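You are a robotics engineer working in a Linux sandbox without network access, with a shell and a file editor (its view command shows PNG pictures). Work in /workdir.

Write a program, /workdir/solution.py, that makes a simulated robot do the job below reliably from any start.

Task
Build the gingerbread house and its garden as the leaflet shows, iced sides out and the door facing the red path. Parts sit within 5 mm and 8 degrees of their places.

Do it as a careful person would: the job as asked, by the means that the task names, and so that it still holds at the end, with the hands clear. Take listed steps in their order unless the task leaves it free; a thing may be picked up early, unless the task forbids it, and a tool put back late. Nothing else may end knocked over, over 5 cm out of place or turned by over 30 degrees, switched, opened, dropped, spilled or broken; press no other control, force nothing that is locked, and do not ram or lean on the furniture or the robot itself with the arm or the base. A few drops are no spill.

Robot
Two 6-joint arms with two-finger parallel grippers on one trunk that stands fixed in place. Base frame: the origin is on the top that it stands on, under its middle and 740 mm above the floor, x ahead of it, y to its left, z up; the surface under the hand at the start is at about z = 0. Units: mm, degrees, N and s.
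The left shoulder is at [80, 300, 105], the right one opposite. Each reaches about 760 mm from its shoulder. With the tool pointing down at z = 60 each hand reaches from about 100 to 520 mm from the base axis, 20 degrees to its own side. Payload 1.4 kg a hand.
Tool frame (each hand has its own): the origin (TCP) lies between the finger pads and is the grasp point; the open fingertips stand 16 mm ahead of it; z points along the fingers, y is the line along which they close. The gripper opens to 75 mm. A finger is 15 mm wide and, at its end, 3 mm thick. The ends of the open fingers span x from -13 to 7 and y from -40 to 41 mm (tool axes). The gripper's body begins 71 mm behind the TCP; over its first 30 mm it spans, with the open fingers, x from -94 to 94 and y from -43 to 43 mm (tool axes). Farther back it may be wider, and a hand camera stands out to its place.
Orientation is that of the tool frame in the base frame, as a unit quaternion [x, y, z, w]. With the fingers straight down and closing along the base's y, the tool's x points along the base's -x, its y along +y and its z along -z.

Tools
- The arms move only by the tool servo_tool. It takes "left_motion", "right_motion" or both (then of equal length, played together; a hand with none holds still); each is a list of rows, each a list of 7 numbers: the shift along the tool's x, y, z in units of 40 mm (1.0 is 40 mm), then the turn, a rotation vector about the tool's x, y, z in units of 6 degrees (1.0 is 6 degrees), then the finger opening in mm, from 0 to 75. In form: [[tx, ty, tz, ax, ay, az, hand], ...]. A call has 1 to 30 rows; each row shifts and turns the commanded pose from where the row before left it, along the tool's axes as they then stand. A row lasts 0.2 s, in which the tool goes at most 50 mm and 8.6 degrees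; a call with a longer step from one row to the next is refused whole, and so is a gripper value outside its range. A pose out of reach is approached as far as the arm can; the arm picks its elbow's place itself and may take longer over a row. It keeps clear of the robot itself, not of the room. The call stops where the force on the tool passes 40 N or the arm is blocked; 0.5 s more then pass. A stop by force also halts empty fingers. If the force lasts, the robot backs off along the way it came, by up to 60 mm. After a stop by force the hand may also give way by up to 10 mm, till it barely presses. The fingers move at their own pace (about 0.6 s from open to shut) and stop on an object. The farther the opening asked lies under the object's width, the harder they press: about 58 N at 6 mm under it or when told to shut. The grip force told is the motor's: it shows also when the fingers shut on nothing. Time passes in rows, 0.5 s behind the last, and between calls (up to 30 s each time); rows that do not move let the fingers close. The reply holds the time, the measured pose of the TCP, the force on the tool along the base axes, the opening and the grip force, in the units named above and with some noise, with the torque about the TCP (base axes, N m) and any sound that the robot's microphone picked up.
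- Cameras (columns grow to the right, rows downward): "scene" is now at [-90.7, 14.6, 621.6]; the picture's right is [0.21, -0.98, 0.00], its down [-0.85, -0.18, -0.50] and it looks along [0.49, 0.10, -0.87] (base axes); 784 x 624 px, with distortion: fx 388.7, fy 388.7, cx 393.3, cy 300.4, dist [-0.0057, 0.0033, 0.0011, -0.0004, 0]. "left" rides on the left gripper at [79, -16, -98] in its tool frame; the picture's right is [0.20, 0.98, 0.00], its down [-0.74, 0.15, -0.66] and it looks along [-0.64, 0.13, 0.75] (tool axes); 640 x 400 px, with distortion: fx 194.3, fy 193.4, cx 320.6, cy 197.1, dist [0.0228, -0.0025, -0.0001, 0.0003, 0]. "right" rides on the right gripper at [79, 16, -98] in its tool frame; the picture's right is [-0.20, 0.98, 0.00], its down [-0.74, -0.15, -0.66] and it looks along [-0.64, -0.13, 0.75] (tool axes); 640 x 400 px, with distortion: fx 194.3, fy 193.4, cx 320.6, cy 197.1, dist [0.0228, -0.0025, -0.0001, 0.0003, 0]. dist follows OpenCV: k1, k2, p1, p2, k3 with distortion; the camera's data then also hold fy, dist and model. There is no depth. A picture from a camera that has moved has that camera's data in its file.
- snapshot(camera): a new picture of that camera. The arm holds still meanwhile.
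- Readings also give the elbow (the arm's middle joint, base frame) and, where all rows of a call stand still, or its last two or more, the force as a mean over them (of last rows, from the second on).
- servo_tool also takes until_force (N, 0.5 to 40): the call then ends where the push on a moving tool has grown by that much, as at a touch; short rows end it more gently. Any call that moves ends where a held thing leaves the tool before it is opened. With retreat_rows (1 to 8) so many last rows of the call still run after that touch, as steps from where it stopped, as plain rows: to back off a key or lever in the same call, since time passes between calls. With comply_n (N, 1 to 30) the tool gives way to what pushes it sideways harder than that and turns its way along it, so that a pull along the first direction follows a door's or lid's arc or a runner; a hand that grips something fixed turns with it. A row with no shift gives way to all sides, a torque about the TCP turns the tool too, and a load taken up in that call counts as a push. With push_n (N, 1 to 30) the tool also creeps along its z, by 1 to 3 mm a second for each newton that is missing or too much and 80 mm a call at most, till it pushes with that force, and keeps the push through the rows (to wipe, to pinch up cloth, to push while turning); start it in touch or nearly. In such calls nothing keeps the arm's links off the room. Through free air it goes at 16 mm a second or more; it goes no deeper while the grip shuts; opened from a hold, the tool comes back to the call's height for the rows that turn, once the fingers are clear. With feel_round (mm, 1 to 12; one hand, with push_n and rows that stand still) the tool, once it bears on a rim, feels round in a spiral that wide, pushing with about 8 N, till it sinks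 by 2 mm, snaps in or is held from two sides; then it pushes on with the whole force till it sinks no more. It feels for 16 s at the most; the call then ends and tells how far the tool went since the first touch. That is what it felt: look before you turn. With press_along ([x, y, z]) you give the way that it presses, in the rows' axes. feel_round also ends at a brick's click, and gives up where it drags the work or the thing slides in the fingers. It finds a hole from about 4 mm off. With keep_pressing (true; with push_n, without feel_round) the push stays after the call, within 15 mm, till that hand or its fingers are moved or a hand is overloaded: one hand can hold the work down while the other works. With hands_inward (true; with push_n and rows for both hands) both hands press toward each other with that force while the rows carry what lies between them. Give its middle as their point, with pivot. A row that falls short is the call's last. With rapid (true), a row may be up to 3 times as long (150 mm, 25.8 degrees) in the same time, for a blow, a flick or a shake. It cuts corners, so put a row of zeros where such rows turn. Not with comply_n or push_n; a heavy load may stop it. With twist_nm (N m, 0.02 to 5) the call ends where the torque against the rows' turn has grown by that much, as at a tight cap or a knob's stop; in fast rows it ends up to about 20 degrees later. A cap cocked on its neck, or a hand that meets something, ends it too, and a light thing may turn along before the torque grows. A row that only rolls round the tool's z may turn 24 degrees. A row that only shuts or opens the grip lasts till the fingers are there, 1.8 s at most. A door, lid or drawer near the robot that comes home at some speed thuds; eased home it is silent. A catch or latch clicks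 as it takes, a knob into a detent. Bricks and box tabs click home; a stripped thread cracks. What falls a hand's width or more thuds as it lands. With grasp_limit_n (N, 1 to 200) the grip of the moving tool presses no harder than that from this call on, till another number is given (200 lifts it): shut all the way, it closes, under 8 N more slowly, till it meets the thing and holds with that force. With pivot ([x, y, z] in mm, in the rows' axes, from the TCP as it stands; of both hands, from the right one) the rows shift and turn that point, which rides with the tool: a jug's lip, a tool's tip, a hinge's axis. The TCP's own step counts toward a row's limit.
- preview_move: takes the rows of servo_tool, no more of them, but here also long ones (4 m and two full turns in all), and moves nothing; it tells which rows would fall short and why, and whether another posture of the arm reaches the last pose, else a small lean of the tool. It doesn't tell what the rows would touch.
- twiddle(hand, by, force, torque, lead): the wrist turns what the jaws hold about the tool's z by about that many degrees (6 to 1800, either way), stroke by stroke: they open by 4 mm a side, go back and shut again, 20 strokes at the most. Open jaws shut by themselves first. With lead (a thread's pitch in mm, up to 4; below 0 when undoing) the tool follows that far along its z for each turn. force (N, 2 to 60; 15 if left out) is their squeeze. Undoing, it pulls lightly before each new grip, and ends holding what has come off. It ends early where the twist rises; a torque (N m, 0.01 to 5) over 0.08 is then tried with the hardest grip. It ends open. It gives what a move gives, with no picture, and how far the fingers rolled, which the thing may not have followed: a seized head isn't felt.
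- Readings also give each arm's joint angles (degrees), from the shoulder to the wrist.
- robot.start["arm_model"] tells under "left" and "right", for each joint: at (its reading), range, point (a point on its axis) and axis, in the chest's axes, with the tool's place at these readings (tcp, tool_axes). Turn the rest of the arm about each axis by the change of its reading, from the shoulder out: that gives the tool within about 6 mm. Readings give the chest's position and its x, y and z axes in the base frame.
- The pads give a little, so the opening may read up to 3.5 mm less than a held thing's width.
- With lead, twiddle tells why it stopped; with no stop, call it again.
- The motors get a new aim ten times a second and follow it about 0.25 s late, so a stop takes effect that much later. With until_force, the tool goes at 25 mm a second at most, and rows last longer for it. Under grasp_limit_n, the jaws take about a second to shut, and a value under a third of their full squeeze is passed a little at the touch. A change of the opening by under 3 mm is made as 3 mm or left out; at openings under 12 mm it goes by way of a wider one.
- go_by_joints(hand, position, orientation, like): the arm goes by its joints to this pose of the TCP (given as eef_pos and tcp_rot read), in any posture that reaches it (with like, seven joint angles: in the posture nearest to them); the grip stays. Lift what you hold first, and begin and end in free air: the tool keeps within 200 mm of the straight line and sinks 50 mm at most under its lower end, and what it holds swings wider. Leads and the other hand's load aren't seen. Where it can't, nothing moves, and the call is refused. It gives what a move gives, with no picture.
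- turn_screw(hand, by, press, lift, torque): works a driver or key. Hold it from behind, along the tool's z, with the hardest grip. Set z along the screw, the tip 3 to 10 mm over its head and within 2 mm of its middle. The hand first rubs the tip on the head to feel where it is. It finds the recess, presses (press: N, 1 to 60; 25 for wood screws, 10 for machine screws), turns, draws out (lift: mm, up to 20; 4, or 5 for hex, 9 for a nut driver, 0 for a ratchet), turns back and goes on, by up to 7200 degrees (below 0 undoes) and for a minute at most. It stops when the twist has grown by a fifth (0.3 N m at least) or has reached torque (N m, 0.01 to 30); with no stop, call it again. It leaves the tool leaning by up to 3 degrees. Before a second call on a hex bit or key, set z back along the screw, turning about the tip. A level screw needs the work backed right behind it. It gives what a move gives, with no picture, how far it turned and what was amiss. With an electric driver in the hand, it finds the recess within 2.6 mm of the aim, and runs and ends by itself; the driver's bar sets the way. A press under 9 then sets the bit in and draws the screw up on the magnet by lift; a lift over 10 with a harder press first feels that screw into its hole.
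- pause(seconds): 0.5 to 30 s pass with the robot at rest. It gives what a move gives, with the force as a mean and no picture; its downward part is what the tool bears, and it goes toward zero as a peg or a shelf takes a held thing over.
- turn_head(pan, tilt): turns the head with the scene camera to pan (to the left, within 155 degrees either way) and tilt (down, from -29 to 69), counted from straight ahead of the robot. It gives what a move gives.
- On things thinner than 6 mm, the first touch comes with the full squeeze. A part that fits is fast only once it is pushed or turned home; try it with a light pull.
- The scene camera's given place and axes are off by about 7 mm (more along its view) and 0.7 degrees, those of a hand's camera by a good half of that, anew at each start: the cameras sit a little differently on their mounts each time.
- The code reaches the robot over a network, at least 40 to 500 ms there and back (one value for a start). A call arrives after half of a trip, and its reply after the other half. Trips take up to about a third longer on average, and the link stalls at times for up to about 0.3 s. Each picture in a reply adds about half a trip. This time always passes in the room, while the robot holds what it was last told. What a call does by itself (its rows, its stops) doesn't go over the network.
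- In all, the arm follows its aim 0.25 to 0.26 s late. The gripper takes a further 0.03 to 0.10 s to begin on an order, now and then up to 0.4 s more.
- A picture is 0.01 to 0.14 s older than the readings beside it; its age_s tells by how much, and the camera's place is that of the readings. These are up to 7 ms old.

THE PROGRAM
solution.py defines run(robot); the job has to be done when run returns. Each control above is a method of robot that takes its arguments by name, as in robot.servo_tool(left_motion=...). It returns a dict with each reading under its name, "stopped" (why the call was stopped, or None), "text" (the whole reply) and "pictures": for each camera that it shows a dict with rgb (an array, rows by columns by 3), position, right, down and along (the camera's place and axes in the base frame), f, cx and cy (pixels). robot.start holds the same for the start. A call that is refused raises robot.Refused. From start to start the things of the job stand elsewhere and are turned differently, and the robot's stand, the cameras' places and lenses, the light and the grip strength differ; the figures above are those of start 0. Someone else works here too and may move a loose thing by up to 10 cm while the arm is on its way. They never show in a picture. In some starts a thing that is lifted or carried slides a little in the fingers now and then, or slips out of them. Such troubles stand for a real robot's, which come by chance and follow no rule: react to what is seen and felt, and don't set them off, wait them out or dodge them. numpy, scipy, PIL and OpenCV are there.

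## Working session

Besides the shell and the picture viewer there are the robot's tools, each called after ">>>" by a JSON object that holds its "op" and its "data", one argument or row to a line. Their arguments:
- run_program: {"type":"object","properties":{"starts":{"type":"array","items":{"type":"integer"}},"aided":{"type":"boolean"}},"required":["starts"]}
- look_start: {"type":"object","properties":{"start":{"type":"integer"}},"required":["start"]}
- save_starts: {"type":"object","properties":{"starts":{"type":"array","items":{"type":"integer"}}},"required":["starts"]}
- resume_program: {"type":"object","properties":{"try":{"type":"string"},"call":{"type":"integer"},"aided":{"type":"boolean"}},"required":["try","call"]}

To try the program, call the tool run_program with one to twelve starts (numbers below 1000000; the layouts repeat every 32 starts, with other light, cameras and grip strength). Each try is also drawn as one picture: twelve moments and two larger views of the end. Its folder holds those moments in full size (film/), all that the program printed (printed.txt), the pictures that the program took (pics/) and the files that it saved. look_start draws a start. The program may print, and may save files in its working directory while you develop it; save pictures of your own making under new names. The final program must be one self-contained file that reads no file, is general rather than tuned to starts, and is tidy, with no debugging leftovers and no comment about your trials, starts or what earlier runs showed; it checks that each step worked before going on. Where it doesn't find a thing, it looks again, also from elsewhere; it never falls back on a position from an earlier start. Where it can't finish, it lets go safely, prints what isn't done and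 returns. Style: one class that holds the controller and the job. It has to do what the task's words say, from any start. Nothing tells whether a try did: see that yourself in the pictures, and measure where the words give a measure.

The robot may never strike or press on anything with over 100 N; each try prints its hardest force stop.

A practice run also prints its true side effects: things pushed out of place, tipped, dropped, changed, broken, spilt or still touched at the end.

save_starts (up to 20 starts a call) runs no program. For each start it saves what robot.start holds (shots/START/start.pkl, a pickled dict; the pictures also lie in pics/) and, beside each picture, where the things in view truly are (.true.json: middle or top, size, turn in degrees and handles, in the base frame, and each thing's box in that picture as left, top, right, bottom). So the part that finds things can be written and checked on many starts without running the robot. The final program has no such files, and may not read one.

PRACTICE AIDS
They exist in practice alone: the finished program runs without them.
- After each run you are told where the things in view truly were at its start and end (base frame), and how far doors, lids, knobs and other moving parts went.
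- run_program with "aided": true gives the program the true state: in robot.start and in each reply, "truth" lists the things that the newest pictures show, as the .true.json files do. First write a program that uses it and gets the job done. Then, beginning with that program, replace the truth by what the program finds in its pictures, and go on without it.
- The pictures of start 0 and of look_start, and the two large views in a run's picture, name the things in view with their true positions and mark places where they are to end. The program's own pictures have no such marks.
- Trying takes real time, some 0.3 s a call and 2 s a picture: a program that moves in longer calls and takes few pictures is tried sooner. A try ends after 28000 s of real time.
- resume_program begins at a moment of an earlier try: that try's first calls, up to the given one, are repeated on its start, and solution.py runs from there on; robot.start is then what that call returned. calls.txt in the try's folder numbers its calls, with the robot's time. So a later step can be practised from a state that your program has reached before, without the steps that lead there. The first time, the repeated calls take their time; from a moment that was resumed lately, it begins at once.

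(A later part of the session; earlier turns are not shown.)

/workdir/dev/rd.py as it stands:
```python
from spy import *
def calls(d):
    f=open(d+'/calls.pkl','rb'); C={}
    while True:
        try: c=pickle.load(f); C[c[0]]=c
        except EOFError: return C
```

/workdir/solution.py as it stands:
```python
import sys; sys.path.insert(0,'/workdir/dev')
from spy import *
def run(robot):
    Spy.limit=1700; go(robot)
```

```bash
cd /workdir/dev; cat trk.py; python trk.py 11746 "candy stick" 600 950 | tail -20; for k in 11787 11764 11754; do python trk.py $k "side wall" 150 330 | tail -3; done; ls ../runs/030_start224 ../runs/030_start224/film
```

```text
# trk.py logid name lo hi : true track of the things whose name holds that text
from rd import *
import glob
d=sorted(glob.glob('/workdir/logs/*%s*'%sys.argv[1]))[-1]; C=calls(d); lo,hi=map(int,sys.argv[3:5]); prev=None
for n in sorted(C):
    t=C[n][3].get('truth') or []; t=t['things'] if isinstance(t,dict) else t
    now=[(x['name'][:12],*map(int,x['centre']),'y%d'%x['yaw'],'t%d'%x['tilt']) for x in t if sys.argv[2] in x['name']]
    if lo<=n<=hi and now and now!=prev: print(n,C[n][2].get('camera',''),*now); prev=now
600 left ('candy stick', 235, -135, 26, 'y-90', 't0')
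668  ('candy stick', 236, -135, 26, 'y-90', 't0')
669  ('candy stick', 236, -135, 55, 'y-90', 't0')
672  ('candy stick', 388, 163, 162, 'y2', 't1')
674  ('candy stick', 385, 164, 146, 'y2', 't1')
676  ('candy stick', 387, 163, 148, 'y2', 't1')
678  ('candy stick', 386, 164, 146, 'y2', 't1')
680  ('candy stick', 388, 163, 147, 'y2', 't1')
681  ('candy stick', 390, 164, 146, 'y2', 't2')
683  ('candy stick', 390, 162, 141, 'y2', 't10')
684  ('candy stick', 390, 161, 140, 'y2', 't20')
709  ('candy stick', 390, 161, 140, 'y2', 't21')
711  ('candy stick', 390, 161, 140, 'y2', 't22')
273  ('side wall', 357, -68, 42, 'y178', 't0') ('side wall', 353, -172, 42, 'y-2', 't0')
296  ('side wall', 357, -68, 42, 'y178', 't0') ('side wall', 355, -172, 42, 'y-2', 't0')
303  ('side wall', 358, -68, 42, 'y178', 't0') ('side wall', 355, -172, 42, 'y-2', 't0')
269  ('side wall', 381, -85, 42, 'y180', 't0') ('side wall', 380, -188, 42, 'y0', 't0')
272  ('side wall', 380, -85, 42, 'y180', 't0') ('side wall', 380, -188, 42, 'y0', 't0')
300  ('side wall', 381, -85, 42, 'y180', 't0') ('side wall', 381, -188, 42, 'y0', 't0')
212  ('side wall', 339, -97, 42, 'y179', 't0') ('side wall', 335, -201, 42, 'y-1', 't0')
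216  ('side wall', 338, -97, 42, 'y179', 't0') ('side wall', 335, -201, 42, 'y-1', 't0')
246  ('side wall', 338, -97, 42, 'y179', 't0') ('side wall', 336, -201, 42, 'y-1', 't0')
../runs/030_start224:
calls.txt
film
film.png
pics
printed.txt
solution.py

../runs/030_start224/film:
00_0s.png
01_68s.png
02_157s.png
03_287s.png
04_510s.png
05_691s.png
06_919s.png
07_1123s.png
08_1279s.png
09_1428s.png
10_1659s.png
11_1807s.png
```

View /workdir/runs/030_start224/film.png

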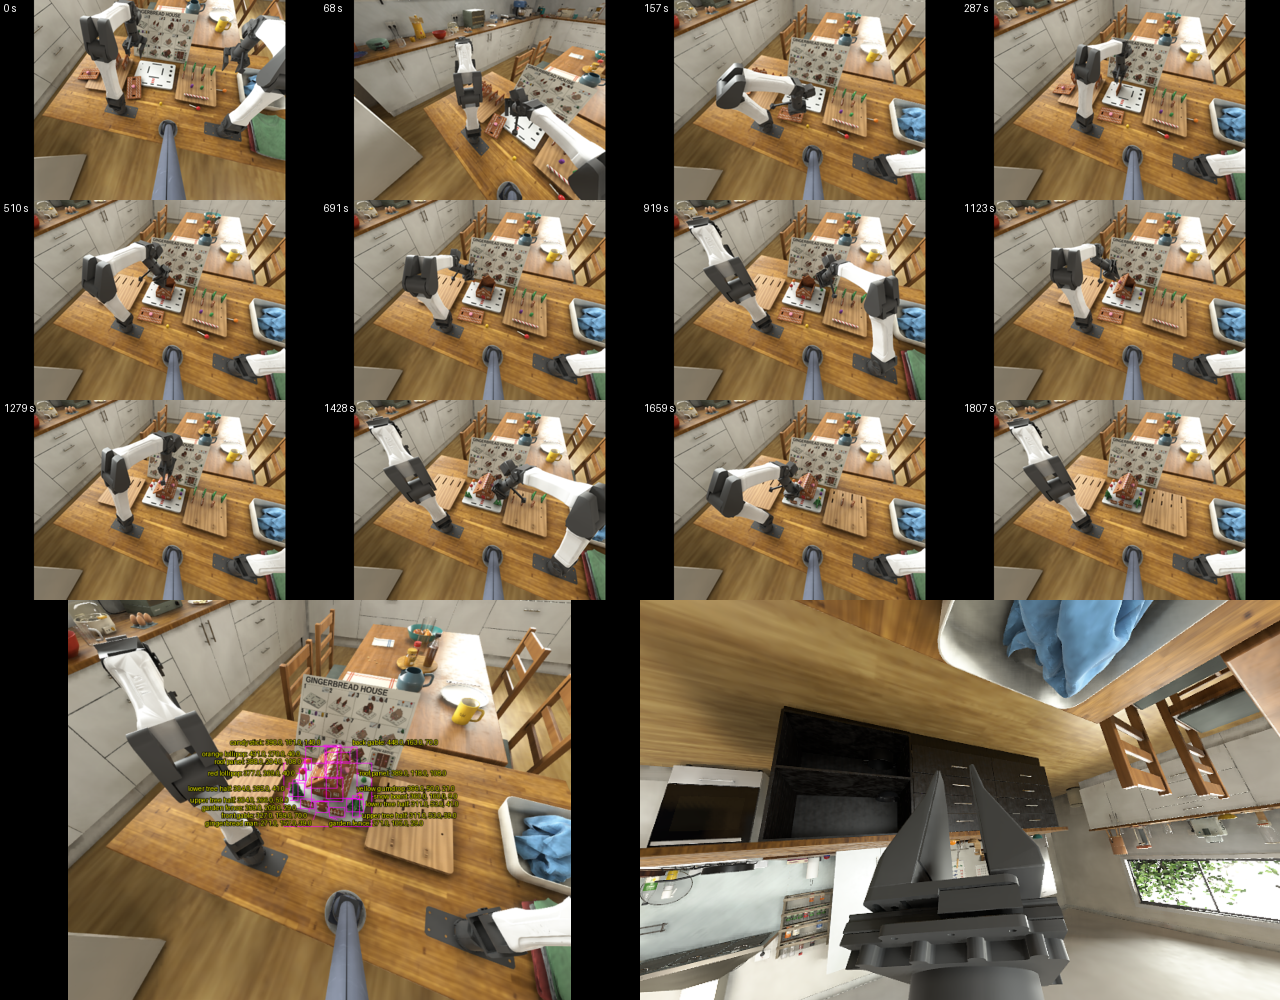

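```bash
cd /workdir/dev; cat lg.sh; ./lg.sh 11746 668 690 | cut -c1-220; echo; ./lg.sh 11710 345 370 | cut -c1-200
```

```text
#!/bin/bash
# lg.sh logdir from to : compact log
d=$(ls -d /workdir/logs/*$1* | tail -1)
awk -v a=$2 -v b=$3 '$1+0>=a && $1+0<=b' $d/log.txt | grep -v " jaws True" | sed -E 's/ +/ /g; s/ sd \[.*//; s/ play//; s/\[ /[/g; s/ \]/]/g' | tr -d "'" | cut -c1-140
 668 grip pick left 1 at [247.1 -127.5 36.3] lag [-0.6 2.5 -1.6] F [0.3 0.8 -0.7] w 10.9 f24 
 669 settle glide left 16 at [247.7 -127.1 65.1] lag [-0.2 2.6 -3.8] F [-0.9 2.3 -1.8] w 10.9 f25 
 670 see left candy stick True [n92 q0.61 e19 b1,0,0, n93 q0.62 e20 b0,1,0, n95 q0.65 e23 b0,0,0] d [0.6 -0. 0.6 -0.1 -0.2 0.1]
 672 settle travel left 26 at [390.1 162.7 170.9] lag [0.9 -1.1 0.8] F [-0.6 1.7 -1.2] w 10.9 f24 
 673 see left board True [n89 q0.86 e40 b-1,0, n91 q0.86 e41 b-1,0] d [0.3 -0.2 0.7 -0.1 -0.1 -0.2]
 673 see left roof True [n237 q0.61 e48 b-0,-0, n237 q0.68 e63 b-1,-0] d [0.2 0.1 1.3 -0.8 0.2 0.4]
 673 see left roof True [n322 q0.75 e104 b-1,-0, n321 q0.76 e108 b-1,-0] d [-0.9 0.6 0.6 -0.1 -0.2 -0.]
 673 see left candy stick True [n94 q0.59 e17 b0,1,0, n97 q0.62 e20 b0,1,0, n101 q0.63 e23 b0,0,0] d [-0.1 -0. 0.2 -0. 0. -0.]
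 674 settle glide left 11 at [387.4 164.8 155.2] lag [-1.6 0.8 0.2] F [1. -0.6 -0.8] w 10.9 f25 
 675 see left board True [n127 q0.77 e47 b-0,0, n126 q0.79 e48 b-0,0] d [0.4 0.4 0.3 -0. -0.1 0.1]
 675 see left roof True [n230 q0.66 e58 b-1,-0, n231 q0.67 e59 b-1,-0] d [0.1 -0. -0. 0.1 0. 0.]
 675 see left roof True [n308 q0.71 e89 b-1,-1, n310 q0.70 e88 b-1,-0] d [-0.1 -0.1 0.1 -0.1 -0. -0.]
 675 see left candy stick True [n93 q0.56 e15 b0,0,0, n99 q0.57 e15 b0,1,-0, n99 q0.56 e16 b0,0,0] d [0. -0. 0.1 -0. 0. -0.]
 676 settle glide left 9 at [389.1 163.3 155.8] lag [0.2 -0.9 0.8] F [-0.7 0.3 -1.] w 10.9 f25 
 677 see left board True [n115 q0.83 e49 b-1,0, n114 q0.84 e50 b-1,0] d [-0.4 -0.1 0. -0. 0. -0.]
 677 see left roof True [n237 q0.66 e59 b-1,0, n237 q0.66 e58 b-1,-0] d [0. 0. -0.1 -0. 0. 0.]
 677 see left roof True [n307 q0.71 e90 b-1,-1, n309 q0.70 e88 b-1,0] d [-0.1 -0.1 -0. -0. -0. -0.]
 677 see left candy stick True [n97 q0.56 e14 b0,1,-0, n98 q0.58 e16 b0,1,-0, n103 q0.54 e12 b2,1,1] d [0. -0. 0.1 0. -0. -0.]
 678 settle glide left 9 at [388. 164.5 154.7] lag [-0.8 0.4 -0.3] F [-3.3 -0.2 -2.4] w 10.9 f25 
 679 see left board True [n118 q0.77 e43 b-0,0, n118 q0.77 e43 b-0,0] d [0.3 0.3 0.1 0. -0. 0.]
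 679 see left roof True [n230 q0.67 e58 b-1,-0, n230 q0.66 e56 b-1,-0] d [0.1 -0. 0. -0. -0. 0.]
 679 see left roof True [n309 q0.71 e88 b-1,-1, n309 q0.71 e91 b-1,-0] d [-0.1 -0. 0. -0. -0. 0.]
 679 see left candy stick True [n96 q0.55 e14 b0,1,0, n97 q0.55 e13 b0,1,-0, n98 q0.57 e16 b0,0,0] d [-0.1 -0. -0. 0. 0. -0.1]
 680 settle glide left 9 at [390.4 163.4 154.8] lag [1.5 -0.7 -0.2] F [1.9 -1.7 0.8] w 10.9 f25 
 681 settle glide left 12 at [391. 164. 154.2] lag [2.3 -0.1 4.9] F [1.4 -0.9 1.] w 10.9 f25 
 682 see left board True [n95 q0.86 e43 b-1,0, n96 q0.87 e45 b-1,0] d [-0.8 -0.6 0. -0. 0.1 -0.2]
 682 see left candy stick True [n94 q0.54 e13 b0,1,0, n97 q0.58 e16 b0,1,0, n100 q0.57 e17 b0,0,0] d [0. -0. 0. -0. 0. 0.]
 682 height [5.4 3.1] of 0 [-4.2 1.9 2.5 -0.4 -1.3 -0.6]
 682 release candy stick candy stick err [-4.2 1.9 2.5 -0.4 -1.3 -0.6]
 683 grip release left 1 at [391.7 165.3 154.2] lag [2.4 0.6 4.8] F [-1.7 0.4 -0.5] w 16.0 f0 
 684 grip release left 1 at [391. 165.2 153.2] lag [1.7 0.6 3.9] F [1. 0.9 0.5] w 26.9 f0 
 685 settle glide left 12 at [389.3 164.2 176.6] lag [0.1 -0.2 1.5] F [-2.6 0.9 -2.6] w 26.9 f0 
 686 see left board True [n80 q0.83 e34 b-1,0, n83 q0.84 e36 b-1,0] d [0.2 0.1 0.5 -0.1 -0. 0.]
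 686 see left candy stick True [n97 q0.68 e26 b-1,0, n107 q0.72 e33 b-1,0, n111 q0.74 e37 b-1,0] d [0.2 -1.4 0.9 -0.2 0.8 0.2]
686 t1278 PUT candy stick > candy stick [0.2 -1.2 0.9 -0.2 0.8 0.1]
687 t1278 MOVE lower tree [468.3 -37.6 39.8]
687 t1278 plan lower tree left cost 6.4 spare 16 0.2s
 689 settle travel left 20 at [462. -38.5 100.3] lag [-0.8 -0.6 -3.] F [1.3 -1.2 -0.5] w 21.1 f0 
 690 see left lower tree True [n101 q0.72 e30 b0,-1, n93 q0.83 e37 b-1,-1] d [0.5 0.5 -1.3 -0.3 -0. -1.2]

 346 travel reaches left 31 at [131.1 83. 103.2] lag [1.3 -0.6 2.] F [1.1 -2.4 2.6] w 20.9 f0 
 347 found orange lollipop left [139.1 106.4 7.6]
 349 travel reaches left 14 at [170.6 87.3 89.1] lag [-1.4 3.3 -1.5] F [-2.7 0.6 -1.6] w 20.9 f0 
 350 see left orange lollipop True [n99 q0.87 e44 b0,-2,-0, n99 q0.87 e46 b-0,-2,-1] d [-1. 0.4 3.6 0.1 -1.5 2.4]
 352 travel reaches left 17 at [152.9 137.7 92.4] lag [1.1 -1.3 1.9] F [0.3 -2.8 3.5] w 20.9 f0 
 353 see left orange lollipop True [n80 q0.83 e34 b-0,-1,-0, n82 q0.82 e34 b-0,-1,-0] d [-0.1 -0.5 -1. -0.2 0.1 -0.4]
353 t682 plan orange lollipop left cost 10.7 spare 16 1.4s
 356 settle travel left 47 at [114.1 108.6 53.6] lag [0.3 -2. 1.2] F [0.2 0.9 0.] w 41.0 f0 
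 357 see left orange lollipop True [n89 q0.88 e41 b0,-2,-0, n86 q0.87 e40 b0,-1,-1] d [-0.1 0.1 -1.4 -0. -0.1 2.2]
 358 settle glide left 13 at [113.6 109.1 41.6] lag [0. 0. 0.] F [-0.2 -2.6 0.] w 41.0 f0 
358 t696 TROUBLE the left arm fell short
359 t696 MOVE orange lollipop [137. 106.2 8.9]
 361 travel reaches left 28 at [144.9 91.8 85.6] lag [-3.5 3.8 -3.] F [0.6 -0.7 -0.4] w 41.0 f0 
 362 see left orange lollipop True [n95 q0.82 e38 b0,-1,-0, n95 q0.85 e42 b0,-1,-0] d [-0.2 -0.3 1.4 -0.1 0.6 -0.9]
362 t703 plan orange lollipop left cost 19.1 spare 16 15.1s
363 t703 HEMMED left 18
364 t703 HEMMED left 18
365 t703 HEMMED left 18
365 t703 TROUBLE the left arm would meet the robot
366 t703 MOVE orange lollipop [136.6 106.1 8.9]
 368 travel reaches left 10 at [168.5 79.1 84.6] lag [-1.3 2. -0.3] F [0.1 1.8 -2.2] w 41.0 f0 
 369 see left orange lollipop True [n97 q0.85 e43 b1,-1,0, n97 q0.85 e43 b1,-1,0] d [-0.2 0.3 0.2 0.1 -0. -0.8]
369 t720 plan orange lollipop left cost 30.9 spare 16 19.6s
```

```bash
cd /workdir/dev; cat lol.py | head -30; python lol.py 11710 11746 11726 11787 11718 11764 11734 11778 11770 11754 2>&1 | cut -c1-200 | tail -50
```

```text
# lollipop seatings: grasp, presses, outcome, true tilts
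from sh import *
import re
def truth(C,n,name,step=-1):
    for k in range(n,n+step*12,step):
        t=(C[k][3].get('truth') or []) if k in C else []; t=t['things'] if isinstance(t,dict) else t
        for x in t:
            if x['name']==name: return k,x
    return None,dict(tilt=-1)
for k in sys.argv[1:]:
    d=logdir(k); C=calls(d); L=open(d+'/log.txt').read().split('\n'); idx=[i for i,l in enumerate(L) if ' MOVE ' in l or ' CHECK' in l]
    for a,e in zip(idx,idx[1:]+[len(L)]):
        if 'lollipop' not in L[a]: continue
        seg=L[a:e]; name=re.search(r'MOVE (\w+ lollipop)',L[a])[1]; n0=int(L[a].split()[0])
        g=[i for i,l in enumerate(seg) if 'grip pick' in l]
        if not g: print(k,n0,name[:3],'no pick'); continue
        sn=[int(l.split()[0]) for l in seg[g[0]:] if ' see ' in l]
        if not sn: continue
        b=restore('%s/s%04d.gz'%(d,sn[0])); arm=[x for x in b.arms.values() if x.held]
        if not arm: continue
        arm=arm[0]; P=arm.grasp.pose; ax=P[2,:3]
        presses=sum('press_home insert' in l for l in seg); put=[l for l in seg if ' PUT ' in l]; to=put[0].split('>')[1].split()[0] if put else '-'
        if to=='table' and not presses and not any('TURNED' in l for l in seg): print(k,n0,name[:3],arm.name[0],'relay'); continue
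        rel=[int(l.split()[0]) for l in seg if 'grip release' in l]
        tl=[truth(C,rel[0]-1,name)[1]['tilt']]+[truth(C,r,name)[1]['tilt'] for r in rel]+[truth(C,rel[-1]+1,name,1)[1]['tilt']] if rel else []
        print(k,n0,name[:3],arm.name[0],'up in tool x%.2f y%.2f z%.2f'%tuple(ax),'d%.0f'%length(P[:3,3]),'presses',presses,'spirals',sum('settle press_home' in l for l in seg),'TURNED'*sum('TURNED' in l for l in seg),'>',to,tl,'calls',int(seg[-1].split()[0] if seg[-1] else 0)-n0)
11710 359 ora no pick
11710 366 ora l relay
11710 394 ora l up in tool x-0.77 y0.00 z-0.64 d11 presses 3 spirals 3  > orange [-1, -1, -1, -1] calls 92
11710 487 red r relay
11710 521 red l relay
11710 557 red l up in tool x-0.77 y0.00 z-0.64 d8 presses 2 spirals 1  > red [1, 1, 1, 0] calls 74
11710 632 ora l up in tool x-0.64 y0.00 z-0.77 d8 presses 1 spirals 1  > orange [-1, -1, -1, -1] calls 51
11746 279 ora r relay
11746 316 ora l up in tool x-0.72 y0.34 z-0.60 d11 presses 1 spirals 0  > orange [2, 0, 0, 0] calls 52
11746 369 red l relay
11746 405 red l up in tool x-0.77 y0.00 z-0.64 d8 presses 1 spirals 0  > red [0, 1, 1, 1] calls 52
11726 265 ora r relay
11726 301 ora l up in tool x-0.87 y0.00 z-0.50 d8 presses 1 spirals 0  > orange [1, 0, 0, 0] calls 51
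11726 353 red r relay
11726 390 red l up in tool x-0.77 y0.00 z-0.64 d8 presses 1 spirals 0  > red [3, 8, 8, 8] calls 62
11726 453 red l up in tool x-0.34 y0.00 z-0.94 d8 presses 1 spirals 0  > red [1, 0, 0, 0] calls 37
11787 312 ora r up in tool x-0.72 y0.34 z0.60 d11 presses 0 spirals 0 TURNED > table [-1, -1, -1, -1] calls 44
11787 357 ora l relay
11787 390 ora l up in tool x-0.77 y0.00 z-0.64 d11 presses 1 spirals 0  > orange [-1, -1, -1, -1] calls 43
11787 434 red r up in tool x0.49 y0.64 z-0.59 d11 presses 1 spirals 0 TURNED > table [78, 81, 81, 81] calls 57
11787 492 red l up in tool x-0.77 y0.00 z-0.64 d8 presses 1 spirals 0  > red [0, 1, 1, 1] calls 62
11718 298 ora r relay
11718 336 ora l up in tool x-0.77 y0.00 z-0.64 d8 presses 1 spirals 0  > orange [0, 1, 0, 0] calls 45
11718 382 red r relay
11718 419 red r up in tool x-0.77 y0.00 z-0.64 d8 presses 0 spirals 0 TURNEDTURNEDTURNEDTURNEDTURNED > table [80, 81, 81, 81] calls 78
11718 498 red r up in tool x-0.77 y0.00 z-0.64 d8 presses 1 spirals 0 TURNED > table [80, 81, 81, 81] calls 56
11718 555 red r up in tool x-0.77 y0.00 z-0.64 d8 presses 2 spirals 1  > red [2, 1, 2, 1] calls 77
11764 312 ora r up in tool x-0.72 y0.34 z-0.60 d11 presses 3 spirals 3  > orange [1, 5, 8, 8] calls 93
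11764 406 red r relay
11764 441 red l up in tool x-0.77 y0.00 z-0.64 d8 presses 1 spirals 0  > red [1, 0, 0, 0] calls 55
11764 497 ora r up in tool x-0.50 y0.00 z-0.87 d8 presses 1 spirals 1  > orange [4, 6, 7, 7] calls 46
11764 544 ora r up in tool x-0.34 y0.00 z-0.94 d8 presses 3 spirals 1 TURNED > orange [-1, -1, -1, 1] calls 79
11734 290 ora r up in tool x-0.49 y-0.64 z-0.59 d11 presses 1 spirals 0  > orange [1, 2, 1, 7] calls 49
11734 340 red r relay
11734 376 red r up in tool x-0.77 y0.00 z-0.64 d8 presses 1 spirals 0  > red [1, 1, 0, 0] calls 56
11734 433 ora r up in tool x-0.34 y0.00 z-0.94 d8 presses 1 spirals 0  > orange [1, 4, 7, 7] calls 44
11734 478 ora r up in tool x-0.34 y0.00 z-0.94 d8 presses 1 spirals 0  > orange [0, 1, 0, 0] calls 41
11778 284 ora r relay
11778 321 ora l relay
11778 359 ora l up in tool x-0.77 y0.00 z-0.64 d8 presses 1 spirals 0  > orange [1, 0, 0, 0] calls 46
11778 406 red l up in tool x0.94 y0.00 z0.34 d11 presses 0 spirals 0 TURNED > table [76, 81, 81, 81] calls 42
11778 449 red l up in tool x-0.77 y0.00 z-0.64 d8 presses 1 spirals 0  > red [1, 1, 1, 0] calls 56
11770 320 ora r relay
11770 357 ora l up in tool x-0.87 y0.00 z-0.50 d8 presses 2 spirals 1  > orange [1, 1, 1, 0] calls 63
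11770 421 red r relay
11770 453 red r up in tool x-0.77 y0.00 z-0.64 d8 presses 1 spirals 0  > red [2, 1, 1, 1] calls 57
11754 254 ora r relay
11754 292 ora l up in tool x-0.77 y0.00 z-0.64 d8 presses 1 spirals 0  > orange [1, 1, 0, 0] calls 48
11754 341 red r relay
11754 377 red l up in tool x-0.77 y0.00 z-0.64 d8 presses 1 spirals 0  > red [2, 1, 2, 0] calls 63
```

```bash
cd /workdir; cp dev/house.py solution.py; head -40 solution.py; echo ...; grep -nE "open\(|pickle|truth|/workdir|sys\.path|imwrite|\bstart [0-9]|trial run|debug|TODO|print\(" solution.py; python -m pyflakes solution.py 2>&1 | head; awk 'length>140' solution.py | wc -l; grep -c '^class ' solution.py; grep '^class ' solution.py; cd /tmp && python -c "
import importlib.util,time
t=time.time(); s=importlib.util.spec_from_file_location('s','/workdir/solution.py'); m=importlib.util.module_from_spec(s); s.loader.exec_module(m); print('import ok %.1fs'%(time.time()-t))"
```

```text
"""Builds the gingerbread house and its garden.

Every thing has a shape, and one Kalman filter holds the poses of all things together with the errors of the
arms and cameras. Pictures feed it by fitting the shapes' edges. Units: mm and degrees; twists are in radians.
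"""
import contextlib
import functools
import itertools
from types import SimpleNamespace as Record

import cv2
import numpy as np
from scipy.sparse.csgraph import dijkstra
from scipy.spatial.distance import cdist
from scipy.spatial.transform import Rotation

UP = np.array([0.0, 0.0, 1.0])
DEGREE = np.pi / 180


# ---------------------------------------------------------------- poses (4 x 4 matrices, or stacks of them)

def spin(axis, degrees):
    angle = np.radians(np.asarray(degrees, float))
    i, j = {"x": (1, 2), "y": (2, 0), "z": (0, 1)}[axis]
    pose = np.zeros(angle.shape + (4, 4)) + np.eye(4)
    pose[..., i, i] = pose[..., j, j] = np.cos(angle)
    pose[..., j, i], pose[..., i, j] = np.sin(angle), -np.sin(angle)
    return pose


def shift(x, y, z):
    offset = np.stack(np.broadcast_arrays(x, y, z), -1)
    pose = np.zeros(offset.shape[:-1] + (4, 4)) + np.eye(4)
    pose[..., :3, 3] = offset
    return pose


def inverse(pose):
    return np.linalg.inv(pose)
...
2308:        print("Trying again:", trouble)
2412:                print("Giving up:", trouble)
2414:        print("Not in place: " + ", ".join(missing) if missing else "The house and its garden are built.")
python3.13: No module named pyflakes
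0
4
class Trouble(Exception):
class Hemmed(Trouble):
class Turned(Trouble):
class Builder:
import ok 0.9s
```

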